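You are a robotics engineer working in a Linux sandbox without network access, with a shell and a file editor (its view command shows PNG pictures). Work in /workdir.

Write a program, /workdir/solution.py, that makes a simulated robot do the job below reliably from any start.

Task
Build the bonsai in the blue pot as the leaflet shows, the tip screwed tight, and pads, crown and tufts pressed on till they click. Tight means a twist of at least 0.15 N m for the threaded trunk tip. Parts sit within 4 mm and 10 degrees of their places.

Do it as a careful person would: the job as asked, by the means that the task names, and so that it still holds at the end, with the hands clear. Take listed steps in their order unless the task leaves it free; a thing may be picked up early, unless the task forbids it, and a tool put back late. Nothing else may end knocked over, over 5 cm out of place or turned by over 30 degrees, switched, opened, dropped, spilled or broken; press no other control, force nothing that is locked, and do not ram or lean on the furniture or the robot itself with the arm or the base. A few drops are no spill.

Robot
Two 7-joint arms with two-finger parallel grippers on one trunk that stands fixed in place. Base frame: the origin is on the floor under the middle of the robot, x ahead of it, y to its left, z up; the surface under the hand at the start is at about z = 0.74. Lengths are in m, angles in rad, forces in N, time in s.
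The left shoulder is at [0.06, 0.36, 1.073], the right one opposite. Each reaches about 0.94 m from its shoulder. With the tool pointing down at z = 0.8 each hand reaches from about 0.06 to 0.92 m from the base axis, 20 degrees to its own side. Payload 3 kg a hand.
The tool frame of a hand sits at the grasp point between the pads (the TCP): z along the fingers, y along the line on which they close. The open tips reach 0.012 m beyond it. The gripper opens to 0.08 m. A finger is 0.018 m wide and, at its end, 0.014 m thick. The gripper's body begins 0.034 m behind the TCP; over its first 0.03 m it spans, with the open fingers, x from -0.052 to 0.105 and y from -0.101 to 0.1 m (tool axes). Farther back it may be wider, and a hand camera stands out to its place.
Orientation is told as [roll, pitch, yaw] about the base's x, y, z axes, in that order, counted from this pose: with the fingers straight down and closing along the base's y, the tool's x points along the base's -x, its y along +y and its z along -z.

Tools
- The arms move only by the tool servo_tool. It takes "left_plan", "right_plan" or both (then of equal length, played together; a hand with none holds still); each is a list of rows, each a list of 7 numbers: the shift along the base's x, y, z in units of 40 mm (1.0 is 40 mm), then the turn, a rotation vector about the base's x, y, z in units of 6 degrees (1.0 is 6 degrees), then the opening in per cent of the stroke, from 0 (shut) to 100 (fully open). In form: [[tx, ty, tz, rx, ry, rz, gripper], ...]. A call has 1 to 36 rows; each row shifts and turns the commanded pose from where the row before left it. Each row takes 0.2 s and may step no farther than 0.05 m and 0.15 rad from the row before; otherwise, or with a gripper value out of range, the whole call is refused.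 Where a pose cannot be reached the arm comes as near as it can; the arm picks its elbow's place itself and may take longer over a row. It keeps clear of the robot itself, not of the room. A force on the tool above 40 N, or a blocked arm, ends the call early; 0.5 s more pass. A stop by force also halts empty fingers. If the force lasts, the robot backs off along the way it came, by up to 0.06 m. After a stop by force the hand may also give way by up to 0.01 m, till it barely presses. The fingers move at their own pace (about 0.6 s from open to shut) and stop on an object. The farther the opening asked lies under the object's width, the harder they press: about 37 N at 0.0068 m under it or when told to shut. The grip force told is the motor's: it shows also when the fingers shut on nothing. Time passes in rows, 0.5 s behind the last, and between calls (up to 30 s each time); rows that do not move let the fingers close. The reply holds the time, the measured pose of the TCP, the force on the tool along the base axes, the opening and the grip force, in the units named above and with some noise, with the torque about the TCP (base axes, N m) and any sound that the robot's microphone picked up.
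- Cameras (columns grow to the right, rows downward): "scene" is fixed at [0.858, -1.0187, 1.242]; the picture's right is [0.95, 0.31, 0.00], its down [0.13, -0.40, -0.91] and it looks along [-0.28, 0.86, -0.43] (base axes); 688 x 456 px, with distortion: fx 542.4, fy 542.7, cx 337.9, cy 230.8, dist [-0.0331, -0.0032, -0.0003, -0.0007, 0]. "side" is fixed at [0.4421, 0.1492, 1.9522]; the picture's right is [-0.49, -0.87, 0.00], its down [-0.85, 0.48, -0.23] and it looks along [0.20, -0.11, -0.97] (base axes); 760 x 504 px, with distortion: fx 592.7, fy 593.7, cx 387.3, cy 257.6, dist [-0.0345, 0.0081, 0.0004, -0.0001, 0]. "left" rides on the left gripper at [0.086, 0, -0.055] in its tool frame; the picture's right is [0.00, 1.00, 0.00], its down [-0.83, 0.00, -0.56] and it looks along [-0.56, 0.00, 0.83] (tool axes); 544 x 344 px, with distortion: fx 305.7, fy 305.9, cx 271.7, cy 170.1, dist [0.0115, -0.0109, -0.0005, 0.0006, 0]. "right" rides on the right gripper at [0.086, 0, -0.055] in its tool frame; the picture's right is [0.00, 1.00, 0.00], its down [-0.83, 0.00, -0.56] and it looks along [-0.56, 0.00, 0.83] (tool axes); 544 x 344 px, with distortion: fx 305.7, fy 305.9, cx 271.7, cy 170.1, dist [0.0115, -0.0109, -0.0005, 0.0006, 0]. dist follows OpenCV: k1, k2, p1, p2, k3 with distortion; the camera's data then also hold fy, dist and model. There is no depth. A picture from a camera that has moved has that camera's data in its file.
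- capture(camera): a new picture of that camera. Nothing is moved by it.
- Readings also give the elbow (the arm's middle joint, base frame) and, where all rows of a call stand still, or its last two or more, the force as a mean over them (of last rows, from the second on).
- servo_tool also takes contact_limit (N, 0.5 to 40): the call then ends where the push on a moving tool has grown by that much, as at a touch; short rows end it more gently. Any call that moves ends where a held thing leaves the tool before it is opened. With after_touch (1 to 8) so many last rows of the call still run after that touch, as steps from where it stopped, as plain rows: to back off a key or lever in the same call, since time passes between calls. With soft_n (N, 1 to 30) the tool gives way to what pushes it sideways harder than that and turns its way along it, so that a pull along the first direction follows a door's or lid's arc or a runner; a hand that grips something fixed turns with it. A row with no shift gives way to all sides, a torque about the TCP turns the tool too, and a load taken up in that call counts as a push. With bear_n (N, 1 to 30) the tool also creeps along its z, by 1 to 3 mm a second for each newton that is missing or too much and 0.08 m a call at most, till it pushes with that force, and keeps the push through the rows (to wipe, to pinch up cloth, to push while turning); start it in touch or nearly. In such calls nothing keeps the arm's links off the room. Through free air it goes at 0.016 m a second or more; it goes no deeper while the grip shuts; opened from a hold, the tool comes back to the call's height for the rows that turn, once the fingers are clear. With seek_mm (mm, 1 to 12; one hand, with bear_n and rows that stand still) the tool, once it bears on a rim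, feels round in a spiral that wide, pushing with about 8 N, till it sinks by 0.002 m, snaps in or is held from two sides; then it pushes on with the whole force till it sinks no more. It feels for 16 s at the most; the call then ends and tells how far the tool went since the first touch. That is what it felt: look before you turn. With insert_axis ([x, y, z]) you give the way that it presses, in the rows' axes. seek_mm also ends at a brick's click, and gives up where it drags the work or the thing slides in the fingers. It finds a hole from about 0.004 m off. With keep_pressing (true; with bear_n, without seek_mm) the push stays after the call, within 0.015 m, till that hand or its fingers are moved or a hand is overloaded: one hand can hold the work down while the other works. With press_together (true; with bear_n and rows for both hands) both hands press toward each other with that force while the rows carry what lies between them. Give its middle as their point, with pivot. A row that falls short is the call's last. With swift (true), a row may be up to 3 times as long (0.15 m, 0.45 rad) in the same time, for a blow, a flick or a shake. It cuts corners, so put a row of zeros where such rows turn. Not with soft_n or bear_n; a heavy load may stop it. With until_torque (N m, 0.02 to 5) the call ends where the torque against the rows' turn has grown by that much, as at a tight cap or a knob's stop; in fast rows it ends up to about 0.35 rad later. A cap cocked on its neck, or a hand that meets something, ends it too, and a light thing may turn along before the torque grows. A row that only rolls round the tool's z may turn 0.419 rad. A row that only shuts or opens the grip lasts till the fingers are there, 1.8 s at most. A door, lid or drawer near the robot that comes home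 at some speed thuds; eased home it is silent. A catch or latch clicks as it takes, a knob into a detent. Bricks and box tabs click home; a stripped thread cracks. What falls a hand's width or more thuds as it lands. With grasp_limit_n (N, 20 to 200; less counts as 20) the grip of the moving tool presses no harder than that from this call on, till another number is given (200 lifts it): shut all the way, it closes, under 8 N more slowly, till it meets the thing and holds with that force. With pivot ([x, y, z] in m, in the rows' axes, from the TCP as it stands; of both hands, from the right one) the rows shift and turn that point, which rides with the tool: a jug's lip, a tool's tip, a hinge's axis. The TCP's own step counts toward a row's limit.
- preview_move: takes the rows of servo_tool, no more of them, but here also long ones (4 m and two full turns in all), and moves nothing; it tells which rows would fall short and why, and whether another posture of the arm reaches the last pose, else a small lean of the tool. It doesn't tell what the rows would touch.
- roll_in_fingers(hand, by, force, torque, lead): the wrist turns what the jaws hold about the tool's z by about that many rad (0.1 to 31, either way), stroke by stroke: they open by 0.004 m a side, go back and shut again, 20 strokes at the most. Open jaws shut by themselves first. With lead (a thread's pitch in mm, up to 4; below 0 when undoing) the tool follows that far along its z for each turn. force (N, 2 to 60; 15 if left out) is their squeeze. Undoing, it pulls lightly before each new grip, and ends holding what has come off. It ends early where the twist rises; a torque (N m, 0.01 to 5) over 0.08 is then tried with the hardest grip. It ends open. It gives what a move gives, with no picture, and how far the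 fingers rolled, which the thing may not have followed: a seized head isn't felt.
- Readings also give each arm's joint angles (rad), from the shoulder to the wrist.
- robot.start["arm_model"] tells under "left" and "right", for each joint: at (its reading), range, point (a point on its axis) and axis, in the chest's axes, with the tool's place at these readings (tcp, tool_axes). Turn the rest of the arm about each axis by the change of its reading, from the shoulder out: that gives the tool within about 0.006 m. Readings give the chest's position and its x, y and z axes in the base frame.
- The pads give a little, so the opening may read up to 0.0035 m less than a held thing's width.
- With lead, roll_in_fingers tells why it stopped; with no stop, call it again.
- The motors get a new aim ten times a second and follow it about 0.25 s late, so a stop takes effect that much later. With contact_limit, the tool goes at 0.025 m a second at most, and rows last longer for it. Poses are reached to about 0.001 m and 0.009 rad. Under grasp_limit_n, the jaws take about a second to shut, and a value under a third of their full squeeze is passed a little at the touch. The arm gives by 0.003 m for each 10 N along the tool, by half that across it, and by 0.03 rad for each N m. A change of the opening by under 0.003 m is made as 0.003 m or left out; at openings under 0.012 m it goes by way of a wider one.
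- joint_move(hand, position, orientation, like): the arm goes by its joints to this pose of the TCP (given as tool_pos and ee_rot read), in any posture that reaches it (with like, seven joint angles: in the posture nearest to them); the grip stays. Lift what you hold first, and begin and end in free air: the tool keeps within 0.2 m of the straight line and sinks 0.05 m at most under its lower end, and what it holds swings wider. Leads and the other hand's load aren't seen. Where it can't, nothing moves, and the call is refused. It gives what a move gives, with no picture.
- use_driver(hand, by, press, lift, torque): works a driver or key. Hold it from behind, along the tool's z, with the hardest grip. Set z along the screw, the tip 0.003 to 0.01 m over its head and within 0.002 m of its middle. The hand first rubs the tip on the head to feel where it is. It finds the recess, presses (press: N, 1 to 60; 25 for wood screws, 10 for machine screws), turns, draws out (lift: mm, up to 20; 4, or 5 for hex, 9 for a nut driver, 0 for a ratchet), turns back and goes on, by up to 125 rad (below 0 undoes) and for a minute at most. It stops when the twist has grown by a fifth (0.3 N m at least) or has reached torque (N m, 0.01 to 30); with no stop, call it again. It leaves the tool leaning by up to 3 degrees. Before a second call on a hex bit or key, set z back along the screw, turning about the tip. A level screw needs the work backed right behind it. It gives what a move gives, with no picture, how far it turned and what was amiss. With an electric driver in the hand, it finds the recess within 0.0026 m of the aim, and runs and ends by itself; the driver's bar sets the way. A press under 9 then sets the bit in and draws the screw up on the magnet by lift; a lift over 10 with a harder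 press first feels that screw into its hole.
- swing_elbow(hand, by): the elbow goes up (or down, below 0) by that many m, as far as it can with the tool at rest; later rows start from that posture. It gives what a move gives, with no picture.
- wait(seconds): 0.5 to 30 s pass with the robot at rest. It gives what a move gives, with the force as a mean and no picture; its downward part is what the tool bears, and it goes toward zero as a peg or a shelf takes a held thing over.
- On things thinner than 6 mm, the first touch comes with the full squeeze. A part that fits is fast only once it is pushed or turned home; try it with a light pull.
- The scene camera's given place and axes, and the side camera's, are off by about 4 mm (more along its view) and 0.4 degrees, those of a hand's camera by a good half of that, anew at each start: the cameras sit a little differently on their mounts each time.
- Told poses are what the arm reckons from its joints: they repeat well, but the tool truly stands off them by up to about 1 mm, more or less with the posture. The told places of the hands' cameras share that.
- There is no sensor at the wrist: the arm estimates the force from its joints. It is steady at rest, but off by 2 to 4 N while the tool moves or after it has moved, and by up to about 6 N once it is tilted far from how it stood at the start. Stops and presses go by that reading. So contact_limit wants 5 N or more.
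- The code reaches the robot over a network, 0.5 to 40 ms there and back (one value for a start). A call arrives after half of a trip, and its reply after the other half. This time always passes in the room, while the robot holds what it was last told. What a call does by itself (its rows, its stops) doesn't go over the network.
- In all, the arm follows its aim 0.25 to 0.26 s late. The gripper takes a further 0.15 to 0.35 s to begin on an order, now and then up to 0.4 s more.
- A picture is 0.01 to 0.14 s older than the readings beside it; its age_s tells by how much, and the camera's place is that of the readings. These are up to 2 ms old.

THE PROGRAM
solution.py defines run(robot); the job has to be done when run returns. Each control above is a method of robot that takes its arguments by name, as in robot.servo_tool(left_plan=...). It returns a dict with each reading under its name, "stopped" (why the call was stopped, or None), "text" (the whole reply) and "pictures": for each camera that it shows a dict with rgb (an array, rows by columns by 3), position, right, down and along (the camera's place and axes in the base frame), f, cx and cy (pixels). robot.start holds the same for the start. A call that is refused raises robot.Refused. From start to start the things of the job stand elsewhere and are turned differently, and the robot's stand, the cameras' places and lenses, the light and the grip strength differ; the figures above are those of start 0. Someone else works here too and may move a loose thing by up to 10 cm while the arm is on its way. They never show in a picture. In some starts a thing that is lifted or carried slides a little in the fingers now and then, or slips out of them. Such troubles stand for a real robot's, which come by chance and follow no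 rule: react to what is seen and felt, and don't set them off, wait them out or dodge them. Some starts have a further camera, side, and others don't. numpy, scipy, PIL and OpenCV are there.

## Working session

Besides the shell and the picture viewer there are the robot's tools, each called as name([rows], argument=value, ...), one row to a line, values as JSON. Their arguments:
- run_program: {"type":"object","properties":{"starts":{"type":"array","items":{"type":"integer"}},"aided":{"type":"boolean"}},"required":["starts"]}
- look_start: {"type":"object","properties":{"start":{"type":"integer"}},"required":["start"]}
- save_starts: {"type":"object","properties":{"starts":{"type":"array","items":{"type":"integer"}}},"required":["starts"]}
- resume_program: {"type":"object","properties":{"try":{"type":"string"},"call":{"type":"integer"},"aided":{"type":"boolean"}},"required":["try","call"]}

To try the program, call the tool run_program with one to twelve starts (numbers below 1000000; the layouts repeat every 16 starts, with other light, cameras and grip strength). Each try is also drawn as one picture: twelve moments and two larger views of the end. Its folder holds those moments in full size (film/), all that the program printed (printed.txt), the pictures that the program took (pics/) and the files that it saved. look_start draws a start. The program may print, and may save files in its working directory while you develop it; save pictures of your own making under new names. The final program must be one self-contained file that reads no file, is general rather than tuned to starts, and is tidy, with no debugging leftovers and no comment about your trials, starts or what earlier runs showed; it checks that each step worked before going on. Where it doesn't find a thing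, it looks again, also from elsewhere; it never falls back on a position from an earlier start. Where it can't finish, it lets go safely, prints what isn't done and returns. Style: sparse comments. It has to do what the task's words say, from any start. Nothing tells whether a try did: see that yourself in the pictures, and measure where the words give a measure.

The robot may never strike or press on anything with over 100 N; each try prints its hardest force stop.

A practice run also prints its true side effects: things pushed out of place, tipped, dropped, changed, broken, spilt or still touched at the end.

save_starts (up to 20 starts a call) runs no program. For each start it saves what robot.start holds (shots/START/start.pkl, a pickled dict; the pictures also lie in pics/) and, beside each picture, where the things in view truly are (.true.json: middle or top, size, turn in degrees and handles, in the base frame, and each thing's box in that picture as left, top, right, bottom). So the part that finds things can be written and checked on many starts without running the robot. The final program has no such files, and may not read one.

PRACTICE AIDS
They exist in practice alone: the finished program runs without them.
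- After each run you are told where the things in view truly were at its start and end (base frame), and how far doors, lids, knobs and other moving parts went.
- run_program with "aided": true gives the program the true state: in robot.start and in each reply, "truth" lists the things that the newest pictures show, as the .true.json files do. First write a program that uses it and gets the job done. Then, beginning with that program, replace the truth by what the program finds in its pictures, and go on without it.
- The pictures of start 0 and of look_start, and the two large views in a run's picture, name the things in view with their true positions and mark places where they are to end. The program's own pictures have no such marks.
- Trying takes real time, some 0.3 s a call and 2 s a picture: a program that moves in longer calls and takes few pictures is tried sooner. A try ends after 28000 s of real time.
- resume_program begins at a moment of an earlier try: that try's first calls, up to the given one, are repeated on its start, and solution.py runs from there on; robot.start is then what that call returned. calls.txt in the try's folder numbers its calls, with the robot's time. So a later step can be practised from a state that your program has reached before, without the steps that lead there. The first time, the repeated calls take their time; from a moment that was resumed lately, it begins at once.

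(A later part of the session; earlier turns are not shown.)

```bash
cd /workdir && wc -l src/*.py && cat tmp/mk.sh tmp/ed.py tmp/dev.py tmp/res24.py && cat src/a_base.py src/b_models.py
```

```text
   98 src/a_base.py
  219 src/b_models.py
  252 src/c_view.py
  107 src/d_arm.py
  167 src/e_hand.py
  221 src/f_find.py
  110 src/g_bench.py
   82 src/h_plan.py
  328 src/i_job.py
 1584 total
#!/bin/bash
# mk.sh [extra files]: builds solution.py
cd /workdir; cat src/[a-z]_*.py "$@" > solution.py; python3 -m py_compile solution.py && wc -l solution.py
def sub(f,a,b):
    s=open('/workdir/src/'+f).read(); assert s.count(a)==1,(f,a,s.count(a)); open('/workdir/src/'+f,'w').write(s.replace(a,b))
def cut(f,a,b,new):
    s=open('/workdir/src/'+f).read(); i=s.index(a); j=s.index(b,i) if b else len(s); open('/workdir/src/'+f,'w').write(s[:i]+new+s[j:])


# ================================================================ DEV
import time as _time, pickle as _pickle
np.set_printoptions(precision=1, suppress=True, linewidth=200)
_R = {}
_LOG = open("log.txt", "w")
def _log(*a):
    print(f"[{_R['r'].get('t', 0):.0f}|{_time.process_time():.0f}]", *a, flush=True, file=_LOG)
def _p(T): return f"{T[:3, 3] * 1e3} z{T[:3, 2].round(2).tolist()} h{np.degrees(heading(T[:3, 0])):.1f}"
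def _d(A, B):
    d = difference(A, B); return f"{d[:3] * 1e3}mm {np.degrees(d[3:])}deg"
def _wrap(cls, name, after):
    f = getattr(cls, name)
    def g(self, *a, **k):
        return after(f, self, *a, **k)
    setattr(cls, name, g)
def _init(f, self, robot):
    f(self, robot); _R['r'] = self.hands[0].readings; _R['b'] = self; _R['n'] = 0
_wrap(Builder, '__init__', _init)
def _note(f, self, reply):
    if reply['stopped'] or reply.get('heard'):
        _log('   ', self.name, 'stopped:', str(reply['stopped'])[:70], '| heard', reply.get('heard'), 'F', reply[self.name + '_force'],
             [(k[-12:], v) for k, v in reply.items() if 'went' in k or 'rolled' in k])
    return f(self, reply)
_wrap(Hand, 'note', _note)
def _look(f, self):
    pic = self.robot.capture(camera=self.name)["pictures"][self.name]
    v = self.view(pic); _R['n'] += 1; v.n = _R['n']
    _R.setdefault('views', {})[v.n] = (self.name, {k: x for k, x in pic.items() if k != 'rgb'}, self.mount.copy(), self.gain.copy(), v.tool, v.width, v.load)
    return v
_wrap(Hand, 'look', _look)
_fit = fit_pose
def fit_pose(model, start, views, *a, **k):
    fit = _fit(model, start, views, *a, **k); _R['fit'] = (fit, start)
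    if _R.get('tag'):
        _log('  ', _R['tag'], [v.n for v in views], _d(fit.T, start), f"share {fit.share():.2f} n{sum(map(len, fit.seen.values()))}")
        _R.setdefault('fits', []).append((_R['tag'], [v.n for v in views], model.points.astype('f4'), model.pieces, start, fit.T))
    return fit
def _tag(name):
    def w(f, self, *a, **k):
        _R['tag'] = name
        try: return f(self, *a, **k)
        finally: _R['tag'] = None
    return w
for _n in ('refit_part', 'refit_seat', 'refit_hold'): _wrap(Builder, _n, _tag(_n[6:]))
def _stock(f, self):
    f(self); b = self.bench
    _log('pot', _p(b.pot), 'mounts', [(h.mount * 1e3) for h in self.hands])
    _log('loose', [(p.kind, *(p.T[:2, 3] * 1e3).round().astype(int).tolist(), round(np.degrees(tilt_of(p.T)))) for p in b.loose])
_wrap(Builder, 'take_stock', _stock)
def _plan(f, self, part, goals, entry=0.0, balls=None):
    p = f(self, part, goals, entry, balls)
    if p and balls is not None: pass
    elif p: _log('plan', part.kind, p.hand.name, f"cost {p.cost:.2f} lean {np.degrees(np.arctan2(-p.hold[0, 2], -p.hold[2, 2])):.0f} c {12 - apply(p.hold, grip_point(part.kind))[2] * 1e3:.1f} drop {p.drop * 1e3:.0f}", 'from', _p(p.start @ inverse(p.hold)), 'to', _p(p.goal @ inverse(p.hold)))
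    else: _log('no plan', part.kind, (part.T[:2, 3] * 1e3), 'ahead' * (balls is not None))
    return p
_wrap(Builder, 'plan', _plan)
def _take(f, self, part, plan):
    f(self, part, plan); _log('  took', part.kind, 'w', plan.hand.width, 'hold vs plan', _d(plan.hand.hold, plan.hold))
_wrap(Builder, 'take', _take)
_lower = Builder.lower
def _lw(hand, goal, by):
    h = _lower(hand, goal, by); _R['goal'] = goal
    _log(f'  lowered to {h * 1e3:.1f} (asked {by * 1e3:.0f}) off', _d(hand.tool @ hand.hold, goal), 'F', hand.readings[hand.name + '_force'], 'w', hand.width); return h
Builder.lower = staticmethod(_lw)
def _press(f, self, force, seek=0):
    f(self, force, seek); _log(f'  pressed {force} seek {seek} off', _d(self.tool @ self.hold, _R['goal']), 'F', self.readings[self.name + '_force'], 'w', self.width)
_wrap(Hand, 'press', _press)
def _do(f, self, step):
    _log('==', step.name); f(self, step)
_wrap(Builder, 'do', _do)
_print = print
def print(*a, **k):
    _print(*a, **k)
    if 'file' not in k: _print('!!!', *a, file=_LOG, flush=True)
_run = run
def run(robot):
    try: _run(robot)
    finally: _pickle.dump({k: _R.get(k) for k in ('views', 'fits')}, open('dev.pkl', 'wb'))
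def _rt(f, self, tools, goal):
    try: f(self, tools, goal)
    finally:
        q = self.chain.solve(goal[None])[0][0]
        if np.abs(q - self.joints).max() > 0.8 or norm(difference(self.tool, goal)[:3]) > 0.003:
            _log('    travel', self.name, _d(self.tool, goal), 'ik', q.round(2).tolist(), 'real', self.joints.round(2).tolist())
_wrap(Hand, 'run_through', _rt)
def _stock2(f, self):
    f(self)
    if 'bench' not in _R:
        b = self.bench
        _R['bench'] = _pickle.dumps((dict(b.__dict__, loose=[(p.kind, p.T) for p in b.loose], built=[]), {k: v for k, v in self.hands[0].robot.start.items() if k != 'pictures'}))
        open('bench.pkl', 'wb').write(_R['bench'])
_wrap(Builder, 'take_stock', _stock2)
def run(robot):
    import glob
    B = Builder.__new__(Builder)
    d, start = _pickle.load(open('/workdir/runs/024_start1/bench.pkl', 'rb'))
    start['pictures'] = _pickle.load(open('/workdir/shots/1/start.pkl', 'rb'))['pictures']
    now = robot.start
    class R:
        def __getattr__(s, k): return getattr(robot, k)
    r = R(); r.start = start
    B.__init__(r)
    B.hands[0].readings.update(now)
    b = B.bench; b.__dict__.update(d); b.loose = [Part(*p) for p in d['loose'] if p[0] in ('pad', 'crown')]
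    b.built = B.steps[:11]; b.pot = pose(yawed(np.radians(-104.5)), [.6073, -.1855, b.floor])
    V = _pickle.load(open('/workdir/runs/024_start1/dev.pkl', 'rb'))['views']
    for h in B.hands:
        v = [v for v in V.values() if v[0] == h.name][-1]; h.mount[:] = v[2]; h.gain[:] = v[3]; h.aim = h.tool
    hand = B.hands[1]
    for k in range(2): hand.note(robot.roll_in_fingers(hand='right', by=15, lead=1.5, torque=0.25))
    hand.aim, hand.opening = hand.tool, 0.04
    hand.rise(LOW)
    B.take_stock = B.make_room = lambda: None
    B.steps = B.steps[11:]
    try: B.build()
    finally: _pickle.dump({k: _R.get(k) for k in ('views', 'fits')}, open('dev.pkl', 'wb'))
"""Builds the cloud bonsai kit with two arms, guided by the hand cameras."""
from copy import copy
from functools import cached_property
from itertools import combinations, product

import cv2
import numpy as np
from scipy.interpolate import CubicSpline
from scipy.optimize import linear_sum_assignment
from scipy.spatial.distance import cdist
from scipy.spatial.transform import Rotation

MM = 1e-3
UP = np.array([0.0, 0.0, 1.0])
DOWNWARD = np.diag([-1.0, 1.0, -1.0])
HANDS = ("left", "right")


# ---------------------------------------------------------------- geometry

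def unit(v):
    v = np.asarray(v, float)
    return v / np.maximum(np.linalg.norm(v, axis=-1, keepdims=True), 1e-12)


def norm(v):
    return float(np.linalg.norm(v))


def turn(rotvec):
    return cv2.Rodrigues(np.asarray(rotvec, float))[0]


def rotvec(R):
    return Rotation.from_matrix(R).as_rotvec()


def yawed(angle):
    return turn(UP * angle)


def align(a, b):
    """The smallest turn that takes direction a to direction b."""
    axis = np.cross(unit(a), unit(b))
    return turn(unit(axis) * np.arctan2(norm(axis), unit(a) @ unit(b)))


def pose(R=None, p=(0, 0, 0)):
    T = np.eye(4)
    T[:3, 3] = p
    if R is not None:
        T[:3, :3] = R
    return T


def inverse(T):
    return pose(T[:3, :3].T, -T[:3, :3].T @ T[:3, 3])


def apply(T, points):
    return np.asarray(points, float) @ T[:3, :3].T + T[:3, 3]


def shifted(T, by):
    return pose(T[:3, :3], T[:3, 3] + by)


def nudged(T, step):
    """T shifted by step[:3] and turned about its origin by step[3:]."""
    return pose(turn(step[3:]) @ T[:3, :3], T[:3, 3] + step[:3])


def difference(A, B):
    """The shift and turn that take pose B to pose A."""
    return np.r_[A[:3, 3] - B[:3, 3], rotvec(A[:3, :3] @ B[:3, :3].T)]


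def untwisted(T, like):
    """T with its turn about its own z taken from `like`."""
    return pose(align(like[:3, 2], T[:3, 2]) @ like[:3, :3], T[:3, 3])


def facing(place, yaw=0.0, pitch=0.0):
    """A tool pose, in degrees from straight down; a negative pitch lifts the camera's side."""
    return pose(yawed(np.radians(yaw)) @ turn([0, -np.radians(pitch), 0]) @ DOWNWARD, place)


def heading(v):
    return float(np.arctan2(v[1], v[0]))


def tilt_of(T):
    return float(np.arccos(np.clip(T[2, 2], -1, 1)))


def ring(x, y, z, r, n=16):
    a = np.arange(n) * 2 * np.pi / n
    return np.c_[x + r * np.cos(a), y + r * np.sin(a), np.full(n, z)]


# ---------------------------------------------------------------- the kit (mm; built parts share the pot's axes)

BARK, DISC, HOLE, PEG, RIM, IN_MOSS, STEEL, LEAF, BLOSSOM, STONE, BLANK = range(1, 12)
# The mix of red, green and blue in which a material stands out; all zero means any contrast.
MATERIALS = {m: np.array(mix, float) for m, mix in {
    BARK: (-0.33, -0.33, -0.33), DISC: (0.4, 0.3, 0.4), HOLE: (-0.4, -0.3, -0.4), PEG: (-1.5, 1.5, 0),
    RIM: (0, -1, 1), IN_MOSS: (0, -1, 1), STEEL: (0, 0, 0), LEAF: (-0.6, 0, -0.2), BLOSSOM: (0.5, -1, 0),
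    STONE: (0, 0, 0)}.items()}
# How far a material's contour strays from its model, in mm.
ROUGHNESS = np.array([1, 0.7, 0.1, 0.1, 0.2, 0.5, 0.2, 0.3, 1.5, 1.5, 0.8, 1]) * MM
COVERS = [(DISC, BARK), (HOLE, DISC), (PEG, BARK), (STEEL, IN_MOSS), (STEEL, RIM), (PEG, IN_MOSS), (STEEL, DISC),
          (STEEL, HOLE), (STEEL, BARK)]

SECTION_HEIGHT, SECTION_PITCH = 25.5, 26.0
PEG_FOOT, PEG_LENGTH = 28.0, 9.0
# foot and top as (x, y, radius), the coloured disc's radius, and each twig's nodes up to its peg
SECTIONS = {
    "red": ((0, 0, 20.9), (-4, 0, 18.8), 16.65,
            [[(-21, 4, 13.5), (-50, 6, 11), (-72, 25, 10.6), (-85, 32, 19), (-88, 33, 25)],
             [(-21, 4, 13.5), (-51, 7, 10.6), (-82, -14.6, 9), (-99, -24, 18), (-104, -25, 25)]]),
    "yellow": ((-4, 0, 18.9), (4, -1, 17.4), 15.28,
               [[(17, 1, 13), (52, -3, 10.5), (82, -15.5, 9.3), (100, -21.5, 17.5), (104, -22, 25)],
                [(17, -1, 13), (48, -3.5, 10.8), (69.7, 22.5, 9.6), (81.5, 33, 18.4), (86, 34, 25)]]),
    "blue": ((4, -1, 17.7), (2, 3, 16.1), 13.85,
             [[(0, 13, 13), (5, 39, 10.7), (18.7, 59, 9.7), (26, 71.3, 17.5), (27, 74, 25)],
              [(1, 13, 13), (4, 39, 10.2), (-19, 56, 9.2), (-29.7, 66.5, 17.5), (-30, 70, 25)]]),
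    "white": ((2, 3, 16.1), (-3, 0, 14.8), 12.55,
              [[(-11, -1, 13), (-32, 0.2, 10.5), (-44, -4.6, 10.5), (-54, -7.4, 17.2), (-56, -8, 25)]]),
    "orange": ((-3, 0, 14.9), (0, 0, 13.1), 10.83,
               [[(11, -1, 12.7), (26, -8.6, 12), (43, -7.7, 12), (49.3, -6.8, 18), (52, -8, 25)]]),
}
POT_HALF = (105, 70)
MOSS, RIM_TOP, STUMP_TOP, ROD_TOP, STUD_TOP = 43.5, 47.0, 57.5, 186.0, 198.7
ROD = (-8, 16)
HOLLOW_DEPTH = 6.0
HOLLOWS = {"large rock": (66, -34, 16.7), "medium rock": (74, 28, 13.65), "small rock": (-72, -36, 10.65)}
TUFT_PEGS = [(24, -40, 46.3), (-36, -40, 46.3)]
# (height, radius) pairs of the round parts
PROFILES = {
    "large rock": [(0, 15), (10, 15.5), (18, 16.7), (28, 14.3), (36, 9), (40, 3)],
    "medium rock": [(0, 12), (8, 12.3), (14, 13.5), (22, 11.5), (28, 7.3), (31, 2.3)],
    "small rock": [(0, 9), (7, 9.3), (12, 10.8), (18, 9.5), (23.5, 6), (26, 2)],
    "tuft": [(0, 9.6), (5.4, 13.9), (10.7, 14.1), (17.2, 11.6), (21.4, 4.9)],
    "pad": [(0, 21), (6, 25.9), (12, 25.3), (19, 20.9), (23.9, 7)],
    "crown": [(0, 21), (7, 26.5), (15, 26.5), (25, 21), (31, 7)],
    "tip": [(0, 13), (15.2, 12.8), (26.2, 7.2), (30, 4)],
}
TIP_PEG_FOOT = 30.0
LEAFLET_WIDTH = 0.42


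class Model:
    """A body as convex pieces, each a material and its corner points; higher pieces cover lower ones."""

    def __init__(self, pieces):
        pieces = sorted(pieces, key=lambda piece: piece[1][:, 2].max())
        self.points = np.vstack([points for _, points in pieces]) * MM
        ends = np.cumsum([0] + [len(points) for _, points in pieces])
        self.pieces = [(m, np.arange(ends[i], ends[i + 1])) for i, (m, _) in enumerate(pieces)]

    def bodies(self, T):
        return [apply(T, self.points[index]) for _, index in self.pieces]


def box(x0, x1, y0, y1, z0, z1):
    return np.array([[x, y, z] for x in (x0, x1) for y in (y0, y1) for z in (z0, z1)], float)


def lathe(x, y, profile, n=16):
    return np.vstack([ring(x, y, z, r, n) for z, r in profile])


def twig_line(nodes, n=12):
    line = CubicSpline(np.linspace(0, 1, len(nodes)), nodes, bc_type="natural")(np.linspace(0, 1, n + 1))
    return line, np.linspace(5.8, 2.8, n + 1)


def twig_pieces(nodes):
    line, radii = twig_line(nodes)
    along = unit(np.gradient(line, axis=0))
    side = unit(np.cross(UP, line[-1] - line[0]))
    side = unit(side - along * (along @ side)[:, None])
    circle = ring(0, 0, 0, 1, 12)
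    rings = line[:, None] + radii[:, None, None] * (side[:, None] * circle[:, :1]
                                                    + np.cross(along, side)[:, None] * circle[:, 1:2])
    return [(BARK, np.vstack(rings[i:i + 2])) for i in range(len(line) - 1)]


def peg_pieces(x, y, z):
    return [(BARK, lathe(x, y, [(z - 3.3, 5.9), (z, 5.9)])),
            (PEG, lathe(x, y, [(z, 2.04), (z + PEG_LENGTH - 1.1, 2.04), (z + PEG_LENGTH - 0.1, 1.04)], 12))]


def section_pieces(name):
    foot, top, disc, twigs = SECTIONS[name]
    h = SECTION_HEIGHT
    pieces = [(BARK, np.vstack([ring(foot[0], foot[1], 0, foot[2]), ring(top[0], top[1], h - 0.1, top[2])])),
              (DISC, ring(top[0], top[1], h, disc, 32))]
    pieces.append((HOLE, box(-4.11, 4.11, -4.11, 4.11, h + 0.02, h + 0.02)))
    for nodes in twigs:
        pieces += twig_pieces(nodes) + peg_pieces(*nodes[-1][:2], PEG_FOOT)
    return pieces


def rod_pieces(above):
    x, y = ROD
    return [(STEEL, box(x - 4, x + 4, y - 4, y + 4, above, ROD_TOP)),
            (STEEL, lathe(x, y, [(ROD_TOP, 2.9), (STUD_TOP - 1, 2.9), (STUD_TOP, 1.9)]))]


def tray_pieces():
    (x, y), wall, rim = POT_HALF, 5.8, RIM_TOP
    pieces = []
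    for s in (-1, 1):
        pieces.append((RIM, np.vstack([box(12 - x, x - 12, s * (y - wall), s * (y - wall), MOSS, rim),
                                       box(12 - x, x - 12, s * y, s * y, rim, rim)])))
        pieces.append((RIM, np.vstack([box(s * (x - wall), s * (x - wall), 12 - y, y - 12, MOSS, rim),
                                       box(s * x, s * x, 12 - y, y - 12, rim, rim)])))
        pieces += [(BLANK, box(s * (x - 14), s * (x + 2), t * (y - 14), t * (y + 2), MOSS, rim + 1)) for t in (-1, 1)]
    pieces += [(IN_MOSS, ring(hx, hy, MOSS, r, 32)) for hx, hy, r in HOLLOWS.values()]
    for px, py, pz in TUFT_PEGS:
        pieces += [(IN_MOSS, lathe(px, py, [(MOSS, 5.75), (pz, 5.75)])),
                   (BLANK, lathe(px, py, [(pz, 2), (pz + PEG_LENGTH, 2)]))]
    return pieces + [(IN_MOSS, lathe(*ROD, [(MOSS, 28.5), (STUMP_TOP, 20.9)]))]


def part_pieces(kind):
    if kind in SECTIONS:
        return section_pieces(kind)
    if kind == "tip":
        return [(BARK, lathe(0, 0, PROFILES[kind][:3])), (BARK, lathe(0, 0, PROFILES[kind][2:]))] + peg_pieces(
            0, 0, TIP_PEG_FOOT)
    material = STONE if kind in HOLLOWS else BLOSSOM if kind == "tuft" else LEAF
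    return [(material, lathe(0, 0, PROFILES[kind], 24))]


def finger_pieces(width):
    """Both fingers in the tool frame, in m."""
    pieces = []
    for s in (-1, 1):
        inner = s * width / 2 / MM
        tip = box(-9.5, 9.5, inner, inner + s * 15, -10, 12)
        shank = np.vstack([box(-10, 10, inner + s * 4, inner + s * 15, -10, -10),
                           box(-11, 11, inner + s * 14, inner + s * 27, -50, -26)])
        pieces += [tip * MM, shank * MM]
    return pieces


def balls_at(points, radius):
    points = np.reshape(points, (-1, 3))
    return np.c_[points, np.broadcast_to(radius, len(points))]


def spaced(corners, step):
    """Points along the line through the corners."""
    corners = np.asarray(corners, float)
    run = np.r_[0, np.cumsum(np.linalg.norm(np.diff(corners, axis=0), axis=1))]
    at = np.linspace(0, run[-1], int(run[-1] / step) + 2)
    return np.column_stack([np.interp(at, run, column) for column in corners.T])


def shell_balls(x, y, profile):
    rings = [ring(x, y, z - 2, max(r - 2, 0), int(r) + 1) for z, r in spaced([*profile, (profile[-1][0], 0)], 7)]
    return balls_at(np.vstack(rings), 3)


def peg_balls(x, y, z):
    return np.array([[x, y, z - 3, 6], [x, y, z + 3, 2.5], [x, y, z + PEG_LENGTH - 2, 2.5]])


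def twig_balls(name):
    return np.vstack([balls for nodes in SECTIONS[name][3]
                      for balls in (balls_at(*twig_line(nodes, 18)), peg_balls(*nodes[-1][:2], PEG_FOOT))]) * MM


def part_balls(kind):
    if kind in SECTIONS:
        foot, top = SECTIONS[kind][:2]
        body = [shell_balls(*foot[:2], [(3, foot[2]), (10, foot[2])]),
                shell_balls(*top[:2], [(17, top[2]), (SECTION_HEIGHT, top[2])])]
        return np.vstack([np.vstack(body) * MM, twig_balls(kind)])
    pegs = [peg_balls(0, 0, TIP_PEG_FOOT)] if kind == "tip" else []
    return np.vstack([shell_balls(0, 0, PROFILES[kind]), *pegs]) * MM


def pot_balls():
    x, y = np.array(POT_HALF) - 3
    walls = [spaced([(x, y, z), (-x, y, z), (-x, -y, z), (x, -y, z), (x, y, z)], 8) for z in (14, 29, RIM_TOP - 3)]
    moss = [spaced([(9 - x, row, MOSS - 3), (x - 9, row, MOSS - 3)], 13) for row in np.arange(9 - y, y, 13)]
    return np.vstack([balls_at(np.vstack(walls + moss), 3.3), shell_balls(*ROD, [(MOSS, 28.5), (STUMP_TOP, 21)]),
                      balls_at(spaced([(*ROD, STUMP_TOP), (*ROD, ROD_TOP - 4)], 4), 5.4),
                      balls_at(spaced([(*ROD, ROD_TOP), (*ROD, STUD_TOP - 2.5)], 3), 3.2),
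                      *(peg_balls(*peg) for peg in TUFT_PEGS)]) * MM


class Step:
    """One part's seat in the pot's frame, how far above it the part enters, and the section that bears it."""

    def __init__(self, kind, seat, entry, on=None):
        self.kind, self.seat, self.entry, self.on = kind, pose(None, np.array(seat) * MM), entry * MM, on
        self.name = kind + " section" * (kind in SECTIONS) + (f" on the {on.name}" if on else "")


def leaflet_steps():
    rocks = [Step(kind, (x, y, MOSS - HOLLOW_DEPTH), HOLLOW_DEPTH) for kind, (x, y, _) in HOLLOWS.items()]
    tufts = [Step("tuft", peg, PEG_LENGTH) for peg in TUFT_PEGS]
    levels = STUMP_TOP + SECTION_PITCH * np.arange(len(SECTIONS) + 1)
    trunk = [Step(name, (*ROD, z), STUD_TOP - z) for name, z in zip([*SECTIONS, "tip"], levels)]
    pads = [Step("pad", (*np.add(ROD, nodes[-1][:2]), z + PEG_FOOT), PEG_LENGTH, section)
            for section, z in zip(trunk[:-1], levels) for nodes in SECTIONS[section.kind][3]]
    return rocks + tufts + trunk + pads + [Step("crown", (*ROD, levels[-1] + TIP_PEG_FOOT), PEG_LENGTH, trunk[-1])]


KINDS = [*SECTIONS, *PROFILES]
MODELS = {kind: Model(part_pieces(kind)) for kind in KINDS}
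BALLS = {kind: part_balls(kind) for kind in KINDS}
POT_BALLS = pot_balls()
```

```bash
cd /workdir && cat src/c_view.py src/d_arm.py
```

```text
# ---------------------------------------------------------------- pictures and edge fitting

MOUNT_SPREAD = np.array([0.003, 0.003, 0.003, 0.005, 0.005, 0.005, 0.004])


def ramp(x, low, high):
    return np.clip((x - low) / (high - low), 0, 1)


def stone_colour(view, red, blue, bright):
    """Greyer than the table round about, and not in deep shade."""
    around = [cv2.resize(cv2.medianBlur(np.uint8(np.clip(x[::3, ::3], 0, 255)), 31), x.shape[::-1]).astype(np.float32)
              for x in (blue * 250 + 128, bright * 150)]
    greyer = blue - np.maximum((around[0] - 128) / 250, -0.02)
    return ramp(greyer, 0.02, 0.06) * ramp(np.abs(red), 0.16, 0.1) * ramp(bright * 150 / (around[1] + 1), 0.55, 0.75)


COLOURS = {
    "table": lambda view, r, b, v: ramp(np.abs(r), 0.2, 0.12) * ramp(np.abs(b - 0.06), 0.26, 0.18) * ramp(v, 0.5, 0.65),
    "board": lambda view, r, b, v: ramp(np.abs(r - 0.2), 0.2, 0.14) * ramp(np.abs(b + 0.4), 0.28, 0.22) * ramp(v, 0.5, 0.65),
    "rim": lambda view, r, b, v: ramp(b - r, 0.15, 0.4) * ramp(r, 0, -0.1),
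    "leaf": lambda view, r, b, v: ramp(r, -0.12, -0.26) * ramp(b, 0, -0.12),
    "lime": lambda view, r, b, v: ramp(r, -0.12, -0.26) * ramp(b - r, -0.05, -0.3),
    "tuft": lambda view, r, b, v: ramp(r, 0.22, 0.38) * ramp(b, 0.16, 0.27),
    "bark": lambda view, r, b, v: ramp(v, 0.68, 0.48) * ramp(r - b, 0.05, 0.17) * ramp(r, 0, 0.1),
    "red": lambda view, r, b, v: ramp(r, 0.6, 0.8) * ramp(np.abs(b), 0.27, 0.17) * ramp(v, 0.35, 0.5),
    "yellow": lambda view, r, b, v: ramp(b, -0.55, -0.75) * ramp(np.abs(r - 0.05), 0.25, 0.15) * ramp(v, 0.45, 0.6),
    "blue": lambda view, r, b, v: ramp(b, 0.3, 0.48) * ramp(r, -0.15, -0.28) * ramp(v, 0.4, 0.55),
    "orange": lambda view, r, b, v: ramp(r, 0.33, 0.48) * ramp(b, -0.25, -0.42) * ramp(v, 0.45, 0.6),
    "white": lambda view, r, b, v: ramp(np.abs(r + 0.02), 0.18, 0.1) * ramp(b, -0.02, 0.06) * ramp(v, 0.6, 0.9),
    "stone": stone_colour,
}


class View:
    """A picture with its camera; `mount` is the hand's shared correction of the told camera pose."""

    def __init__(self, picture, mount, gain, tool, width, load=None):
        self.rgb = cv2.GaussianBlur(np.asarray(picture["rgb"], np.float32), (0, 0), 0.6)
        self.size = np.array(self.rgb.shape[1::-1])
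        axes = np.array([picture[k] for k in ("right", "down", "along")], float).T
        self.told = pose(Rotation.from_matrix(axes).as_matrix(), picture["position"])
        self.told_focal = np.array([picture["f"], picture.get("fy", picture["f"])], float)
        self.centre = np.array([picture["cx"], picture["cy"]], float)
        self.dist = np.array(picture.get("dist", np.zeros(5)), float)
        self.mount, self.gain, self.tool, self.width, self.load = mount, gain, tool, width, load
        self.layers = {}

    @property
    def camera(self):
        return self.told @ nudged(np.eye(4), self.mount[:6])

    @property
    def focal(self):
        return self.told_focal * (1 + self.mount[6])

    def local(self, points):
        camera = self.camera
        return (np.asarray(points, float) - camera[:3, 3]) @ camera[:3, :3]

    def project(self, points):
        q = self.local(points)
        z = np.maximum(q[..., 2], 1e-3)
        x, y = q[..., 0] / z, q[..., 1] / z
        k1, k2, p1, p2, k3 = self.dist
        r2 = np.minimum(x * x + y * y, 1.5)
        k = 1 + r2 * (k1 + r2 * (k2 + r2 * k3))
        xy = np.stack([x * k + 2 * p1 * x * y + p2 * (r2 + 2 * x * x),
                       y * k + 2 * p2 * x * y + p1 * (r2 + 2 * y * y)], -1)
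        return xy * self.focal + self.centre

    def rays(self, pixels):
        matrix = np.array([[self.focal[0], 0, self.centre[0]], [0, self.focal[1], self.centre[1]], [0, 0, 1]])
        xy = cv2.undistortPoints(np.asarray(pixels, float).reshape(-1, 1, 2), matrix, self.dist).reshape(-1, 2)
        return unit(np.c_[xy, np.ones(len(xy))] @ self.camera[:3, :3].T)

    def at_height(self, pixels, z):
        rays, eye = self.rays(pixels), self.camera[:3, 3]
        return eye + rays * ((z - eye[2]) / np.minimum(rays[:, 2], -0.05))[:, None]

    def inside(self, uv, margin=2):
        return np.all((uv >= margin) & (uv <= self.size - 1 - margin), -1)

    def sample(self, uv, image=None):
        image = self.rgb if image is None else image
        grid = np.asarray(uv, np.float32).reshape(len(uv), -1, 2)
        values = cv2.remap(image, grid, None, cv2.INTER_LINEAR, borderMode=cv2.BORDER_REPLICATE)
        return values.reshape(uv.shape[:-1] + image.shape[2:])

    def paint(self, canvas, points, value):
        if np.all(self.local(points)[:, 2] > 0.005):
            corners = np.clip(self.project(points), -3000, 3000).astype(np.float32)
            cv2.fillConvexPoly(canvas, np.int32(cv2.convexHull(corners) * 16), value, shift=4)

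    @cached_property
    def colour(self):
        """Redness, blueness and brightness, all against the table's."""
        rgb = self.rgb * np.float32(self.gain) + 0.03
        return np.log(rgb[..., 0] / rgb[..., 1]), np.log(rgb[..., 2] / rgb[..., 1]), rgb.max(-1)

    def layer(self, name):
        """How well each pixel has the named colour, from 0 to 1."""
        if name not in self.layers:
            self.layers[name] = COLOURS[name](self, *self.colour)
        return self.layers[name]

    def mask(self, bodies=()):
        """The pixels behind the hand's own fingers, what they hold, and the given convex bodies."""
        bodies = [*bodies, *(apply(self.tool, piece) for piece in finger_pieces(self.width))]
        if self.load is not None:
            kind, hold = self.load
            bodies += MODELS[kind].bodies(self.tool @ hold)
        mask = np.zeros(self.rgb.shape[:2], np.uint8)
        for body in bodies:
            self.paint(mask, body, 1)
        return cv2.dilate(mask, np.ones((9, 9), np.uint8)) > 0

    def from_tool(self):
        """The same picture in the tool's frame, with the load unmasked."""
        view = copy(self)
        view.told, view.tool, view.load = inverse(self.tool) @ self.told, np.eye(4), None
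        return view


def outline(view, model, T, hidden=None, spacing=2.5):
    """Visible contour samples of a model: (corner a, corner b, blend, image normal, material)."""
    world = apply(T, model.points)
    uv = view.project(world)
    ahead = view.local(world)[:, 2] > 0.005
    layer = np.zeros(view.rgb.shape[:2], np.uint8)
    found = []
    for material, index in model.pieces:
        if not ahead[index].all() or np.abs(uv[index]).max() > 3000:
            continue
        hull = index[cv2.convexHull(uv[index].astype(np.float32), returnPoints=False).ravel()]
        cv2.fillConvexPoly(layer, np.int32(uv[hull] * 16), material, shift=4)
        if material == BLANK:
            continue
        after = np.roll(hull, -1)
        side = uv[after] - uv[hull]
        length = np.linalg.norm(side, axis=1) + 1e-9
        ends = np.cumsum(length)
        along = np.arange(spacing / 2, ends[-1], spacing)
        k = np.searchsorted(ends, along)
        normal = side[k, ::-1] / length[k, None] * [1, -1]
        found.append((hull[k], after[k], 1 - (ends[k] - along) / length[k], normal, np.full(len(k), material)))
    if not found:
        return None
    a, b, blend, normal, material = (np.concatenate(x) for x in zip(*found))
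    at = uv[a] + (uv[b] - uv[a]) * blend[:, None]
    keep = view.inside(at, 4)
    inner, outer = (np.int32(np.clip(at + normal * s, 0, view.size - 1) + 0.5) for s in (-1.5, 2))
    keep &= (layer[inner[:, 1], inner[:, 0]] == material) & (layer[outer[:, 1], outer[:, 0]] != material)
    beyond = layer[outer[:, 1], outer[:, 0]]
    keep &= beyond != BLANK
    for covering, covered in COVERS:
        keep &= (material != covered) | (beyond != covering)
    if hidden is not None:
        keep &= ~hidden[inner[:, 1], inner[:, 0]] & ~hidden[outer[:, 1], outer[:, 0]]
    return tuple(x[keep] for x in (a, b, blend, normal, material)) if keep.any() else None


def edge_strength(view, at, normal, material, offsets):
    """How much like the material's border the picture looks at each offset along the normals."""
    steps = np.r_[offsets[0] - 1, offsets[0] - 0.5, offsets, offsets[-1] + 0.5, offsets[-1] + 1]
    line = at[:, None] + normal[:, None] * steps[:, None]
    across = normal[:, None, ::-1] * [1, -1]
    colour = sum(view.sample(line + across * k) for k in (-1, 0, 1)) / 3
    change = colour[:, :-4] - colour[:, 4:]
    level = (colour[:, :-4] + colour[:, 4:]).mean(-1) / 2 + 25
    strength = np.zeros(change.shape[:2])
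    for m in np.unique(material):
        rows, mix = material == m, MATERIALS[m]
        strength[rows] = change[rows] @ mix if np.any(mix) else np.linalg.norm(change[rows], axis=-1) * 0.6
    return strength, level


def find_edges(view, at, normal, material, reach):
    """The nearest clear border along each normal: (pixels, weights)."""
    offsets = np.arange(-reach, reach + 0.1, 0.5)
    strength, level = edge_strength(view, at, normal, material, offsets)
    peak = (strength[:, 1:-1] >= strength[:, :-2]) & (strength[:, 1:-1] > strength[:, 2:])
    contrast = (strength / level)[:, 1:-1]
    merit = peak * np.clip(contrast, 0, 0.5) * np.exp(-0.5 * (offsets[1:-1] / (0.7 * reach)) ** 2)
    best, rows = merit.argmax(1), np.arange(len(at))
    low, mid, high = (strength[rows, best + k] for k in range(3))
    offset = offsets[best + 1] + 0.25 * (high - low) / np.maximum(2 * mid - low - high, 1e-6)
    weight = (merit[rows, best] > 0) * np.clip((contrast[rows, best] - 0.03) / 0.12, 0, 1)
    return at + normal * np.where(weight > 0, offset, 0)[:, None], weight


class Fit:
    """A fitted pose, its covariance, and per material the share of the contour that was seen."""

    def __init__(self, T, covariance, seen):
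        self.T, self.covariance, self.seen = T, covariance, seen

    def share(self, *materials):
        hits = [self.seen[m] for m in materials or self.seen if m in self.seen]
        return float(np.concatenate(hits).mean()) if hits else 0.0


def fit_pose(model, start, views, spread, reaches=(6, 4, 3, 2), prior=None, hidden=None, mounts=()):
    """Slides the model's contours onto the pictures' edges.

    spread is the doubt about `prior` (shift, turn; base axes); `mounts` are refined along with the pose."""
    T = start
    prior = start if prior is None else prior
    hidden = hidden or [view.mask() for view in views]
    spread = np.concatenate([spread] + [MOUNT_SPREAD] * len(mounts))
    covariance, seen = np.diag(spread ** 2), {}
    for reach in reaches:
        blocks = [edge_equations(view, model, T, mask, reach, mounts) for view, mask in zip(views, hidden)]
        blocks = [block for block in blocks if block is not None]
        if not blocks:
            return Fit(T, covariance, {})
        J, miss, weight, noise, material = (np.concatenate(x) for x in zip(*blocks))
        offset = np.concatenate([difference(T, prior), *mounts])
        step = np.zeros(len(spread))
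        for _ in range(5):
            w = (weight / noise) ** 2 / (1 + ((miss + J @ step) / np.maximum(noise, reach / 4)) ** 2) / 4
            covariance = np.linalg.inv((J.T * w) @ J + np.diag(spread ** -2))
            step = -covariance @ ((J.T * w) @ miss + offset / spread ** 2)
        T = nudged(T, step[:6])
        for i, mount in enumerate(mounts):
            mount += step[6 + 7 * i:13 + 7 * i]
        hit = (weight > 0.2) & (np.abs(miss + J @ step) < 1.5 * noise)
        seen = {m: hit[material == m] for m in np.unique(material)}
    return Fit(T, covariance[:6, :6], seen)


def edge_equations(view, model, T, hidden, reach, mounts):
    """Per contour sample: the derivatives of its miss, the miss, its weight, its noise and its material."""
    samples = outline(view, model, T, hidden)
    if samples is None:
        return None
    a, b, blend, normal, material = samples
    local = model.points[a] + (model.points[b] - model.points[a]) * blend[:, None]
    at = view.project(apply(T, local))
    noise = np.hypot(0.4, ROUGHNESS[material] * view.focal[0] / view.local(apply(T, local))[:, 2])
    edge, weight = find_edges(view, at, normal, material, max(reach, np.round(2 * np.median(noise))))
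    J = np.zeros((len(at), 6 + 7 * len(mounts)))
    for i, step in enumerate(np.eye(6) * 1e-5):
        J[:, i] = ((view.project(apply(nudged(T, step), local)) - at) * normal).sum(1) / 1e-5
    for k, mount in enumerate(mounts):
        for i in range(7 if mount is view.mount else 0):
            mount[i] += 1e-5
            J[:, 6 + 7 * k + i] = ((view.project(apply(T, local)) - at) * normal).sum(1) / 1e-5
            mount[i] -= 1e-5
    return J, ((at - edge) * normal).sum(1), weight, noise, material


# ---------------------------------------------------------------- reach and clearance

class Chain:
    """An arm's kinematics, for many postures at once."""

    def __init__(self, model, chest):
        self.at, self.range = np.array(model["at"]), np.array(model["range"])
        self.axis = unit(np.array(model["axis"]) @ chest[:3, :3].T)
        self.point = apply(chest, model["point"])
        self.tool = chest @ pose(Rotation.from_matrix(np.array(model["tool_axes"]).T).as_matrix(), model["tcp"])
        shoulder, elbow, wrist = self.point[[1, 3, 5]]
        self.wrist, self.span = apply(inverse(self.tool), wrist), norm(elbow - shoulder) + norm(wrist - elbow)

    def within_reach(self, goals):
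        """A quick test: whether the stretched arm is long enough."""
        shoulder = np.einsum("nji,nj->ni", goals[:, :3, :3], self.point[1] - goals[:, :3, 3])
        aside = np.linalg.norm(shoulder[:, :2], axis=1) - norm(self.wrist[:2])
        return np.hypot(aside, shoulder[:, 2] - self.wrist[2]) < self.span

    def forward(self, q):
        """Tool poses, and each joint's axis and a point on it."""
        T = np.tile(np.eye(4), (len(q), 1, 1))
        axes, points, step = np.zeros((len(q), 7, 3)), np.zeros((len(q), 7, 3)), T.copy()
        for j, (axis, point) in enumerate(zip(self.axis, self.point)):
            axes[:, j], points[:, j] = T[:, :3, :3] @ axis, T[:, :3, :3] @ point + T[:, :3, 3]
            step[:, :3, :3] = Rotation.from_rotvec(np.outer(q[:, j] - self.at[j], axis)).as_matrix()
            step[:, :3, 3] = point - step[:, :3, :3] @ point
            T = T @ step
        return T @ self.tool, axes, points

    def solve(self, goals, seed=None):
        """Postures for the goals with the elbow up, and how far each keeps from the joints' ends (below 0: missed)."""
        low, high = self.range.T
        q = np.tile(self.at if seed is None else seed, (len(goals), 1))
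        for _ in range(30):
            T, axes, points = self.forward(q)
            spin = Rotation.from_matrix(goals[:, :3, :3] @ T[:, :3, :3].transpose(0, 2, 1)).as_rotvec()
            miss = np.c_[goals[:, :3, 3] - T[:, :3, 3], 0.3 * spin]
            J = np.concatenate([np.cross(axes, T[:, None, :3, 3] - points), 0.3 * axes], -1)
            drift = -q * [0, 0, 0.3, 0, 0.05, 0, 0]
            rest = miss - np.einsum("nji,nj->ni", J, drift)
            step = drift + (J @ np.linalg.solve(J.transpose(0, 2, 1) @ J + 4e-4 * np.eye(6), rest[..., None]))[..., 0]
            q = q + step / np.maximum(np.abs(step[:, :6]).max(1, keepdims=True) / 0.35, 1)
            q[:, :6] = np.clip(q[:, :6], low[:6] + [0, 0, 0, STRAIGHT, 0, 0], high[:6])
        middle = (low[6] + high[6]) / 2
        q[:, 6] = (q[:, 6] - middle + np.pi) % (2 * np.pi) - np.pi + middle
        slack = np.minimum(q - low - [0, 0, 0, STRAIGHT, 0, 0, 0], high - q).min(1)
        missed = np.linalg.norm(miss, axis=1)
        return np.clip(q, low, high), np.where(missed < 0.002, slack, -missed)

    def links(self, q):
        """Balls that cover the wrist and the forearm."""
        _, axes, points = self.forward(q)
        wrist, elbow, side = points[:, 5], points[:, 3], axes[:, 5]
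        centres = [wrist + (elbow - wrist) * along + side * aside
                   for along in (0, 0.25, 0.5, 0.75) for aside in (-0.06, 0, 0.06)]
        return np.concatenate([np.stack(centres, 1), np.full((len(q), len(centres), 1), 0.057)], -1)


STRAIGHT = 0.42  # the elbow's reading, above its lower end, at full stretch
# The hand in the tool frame, as boxes (x0, x1, y0, y1, z0, z1) with a rounding radius, in mm.
HAND_BOXES = [(-20, 20, -101, 101, -45, -34, 0), (-27, 27, -102, 102, -60, -45, 0), (-32, 32, -103, 103, -107, -60, 0),
              (-53, -28, -16, 16, -85, -44, 0), (73, 106, -16, 16, -86, -50, 0), (28, 55, -8, 8, -102, -78, 0),
              (55, 80, -8, 8, -92, -68, 0), (-25, 25, -92, 92, -140, -107, 0), (0, 0, 0, 0, -215, -112, 46)]


def hand_boxes(width):
    """The middles, half sizes and radii of the fingers' and the hand's boxes."""
    y = width / 2 / MM
    fingers = [(-x, x, *sorted((s * (y + y0), s * (y + y1))), z0, z1, 0) for s in (-1, 1)
               for x, y0, y1, z0, z1 in ((9.5, 0, 15, -10, 12), (10, 4, 21, -20, -10), (11, 8, 27, -34, -20))]
    boxes = np.array(fingers + HAND_BOXES, float) * MM
    return (boxes[:, 1:6:2] + boxes[:, 0:6:2]) / 2, (boxes[:, 1:6:2] - boxes[:, 0:6:2]) / 2, boxes[:, 6]


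def placed(T, balls):
    return np.c_[apply(T, balls[:, :3]), balls[:, 3]]


def hand_height(tools, width):
    """For each tool pose, the height of the hand's lowest point."""
    centre, half, radius = hand_boxes(width)
    up = tools[:, 2, :3]
    return (tools[:, 2, 3, None] + up @ centre.T - np.abs(up) @ half.T - radius).min(1)


def hand_gap(tools, width, balls):
    """For each tool pose, the least distance from the hand to the balls."""
    centre, half, radius = hand_boxes(width)
    gap = np.full(len(tools), 0.1)
    for i, T in enumerate(tools):
        local = (balls[:, :3] - T[:3, 3]) @ T[:3, :3]
        near = np.all(np.abs(local - [0.026, 0, -0.125]) < np.array([0.12, 0.145, 0.18]) + balls[:, 3:], 1)
        if near.any():
            outside = np.abs(local[near, None] - centre) - half
            depth = np.linalg.norm(np.maximum(outside, 0), axis=-1) + np.minimum(outside.max(-1), 0)
            gap[i] = (depth - radius - balls[near, 3:]).min()
    return gap


def ball_gap(movers, balls):
    """For each set of moving balls, its least distance to the fixed ones."""
    if not len(balls):
        return np.full(len(movers), 0.1)
    return np.array([(cdist(m[:, :3], balls[:, :3]) - m[:, 3:] - balls[:, 3]).min() for m in movers])
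```

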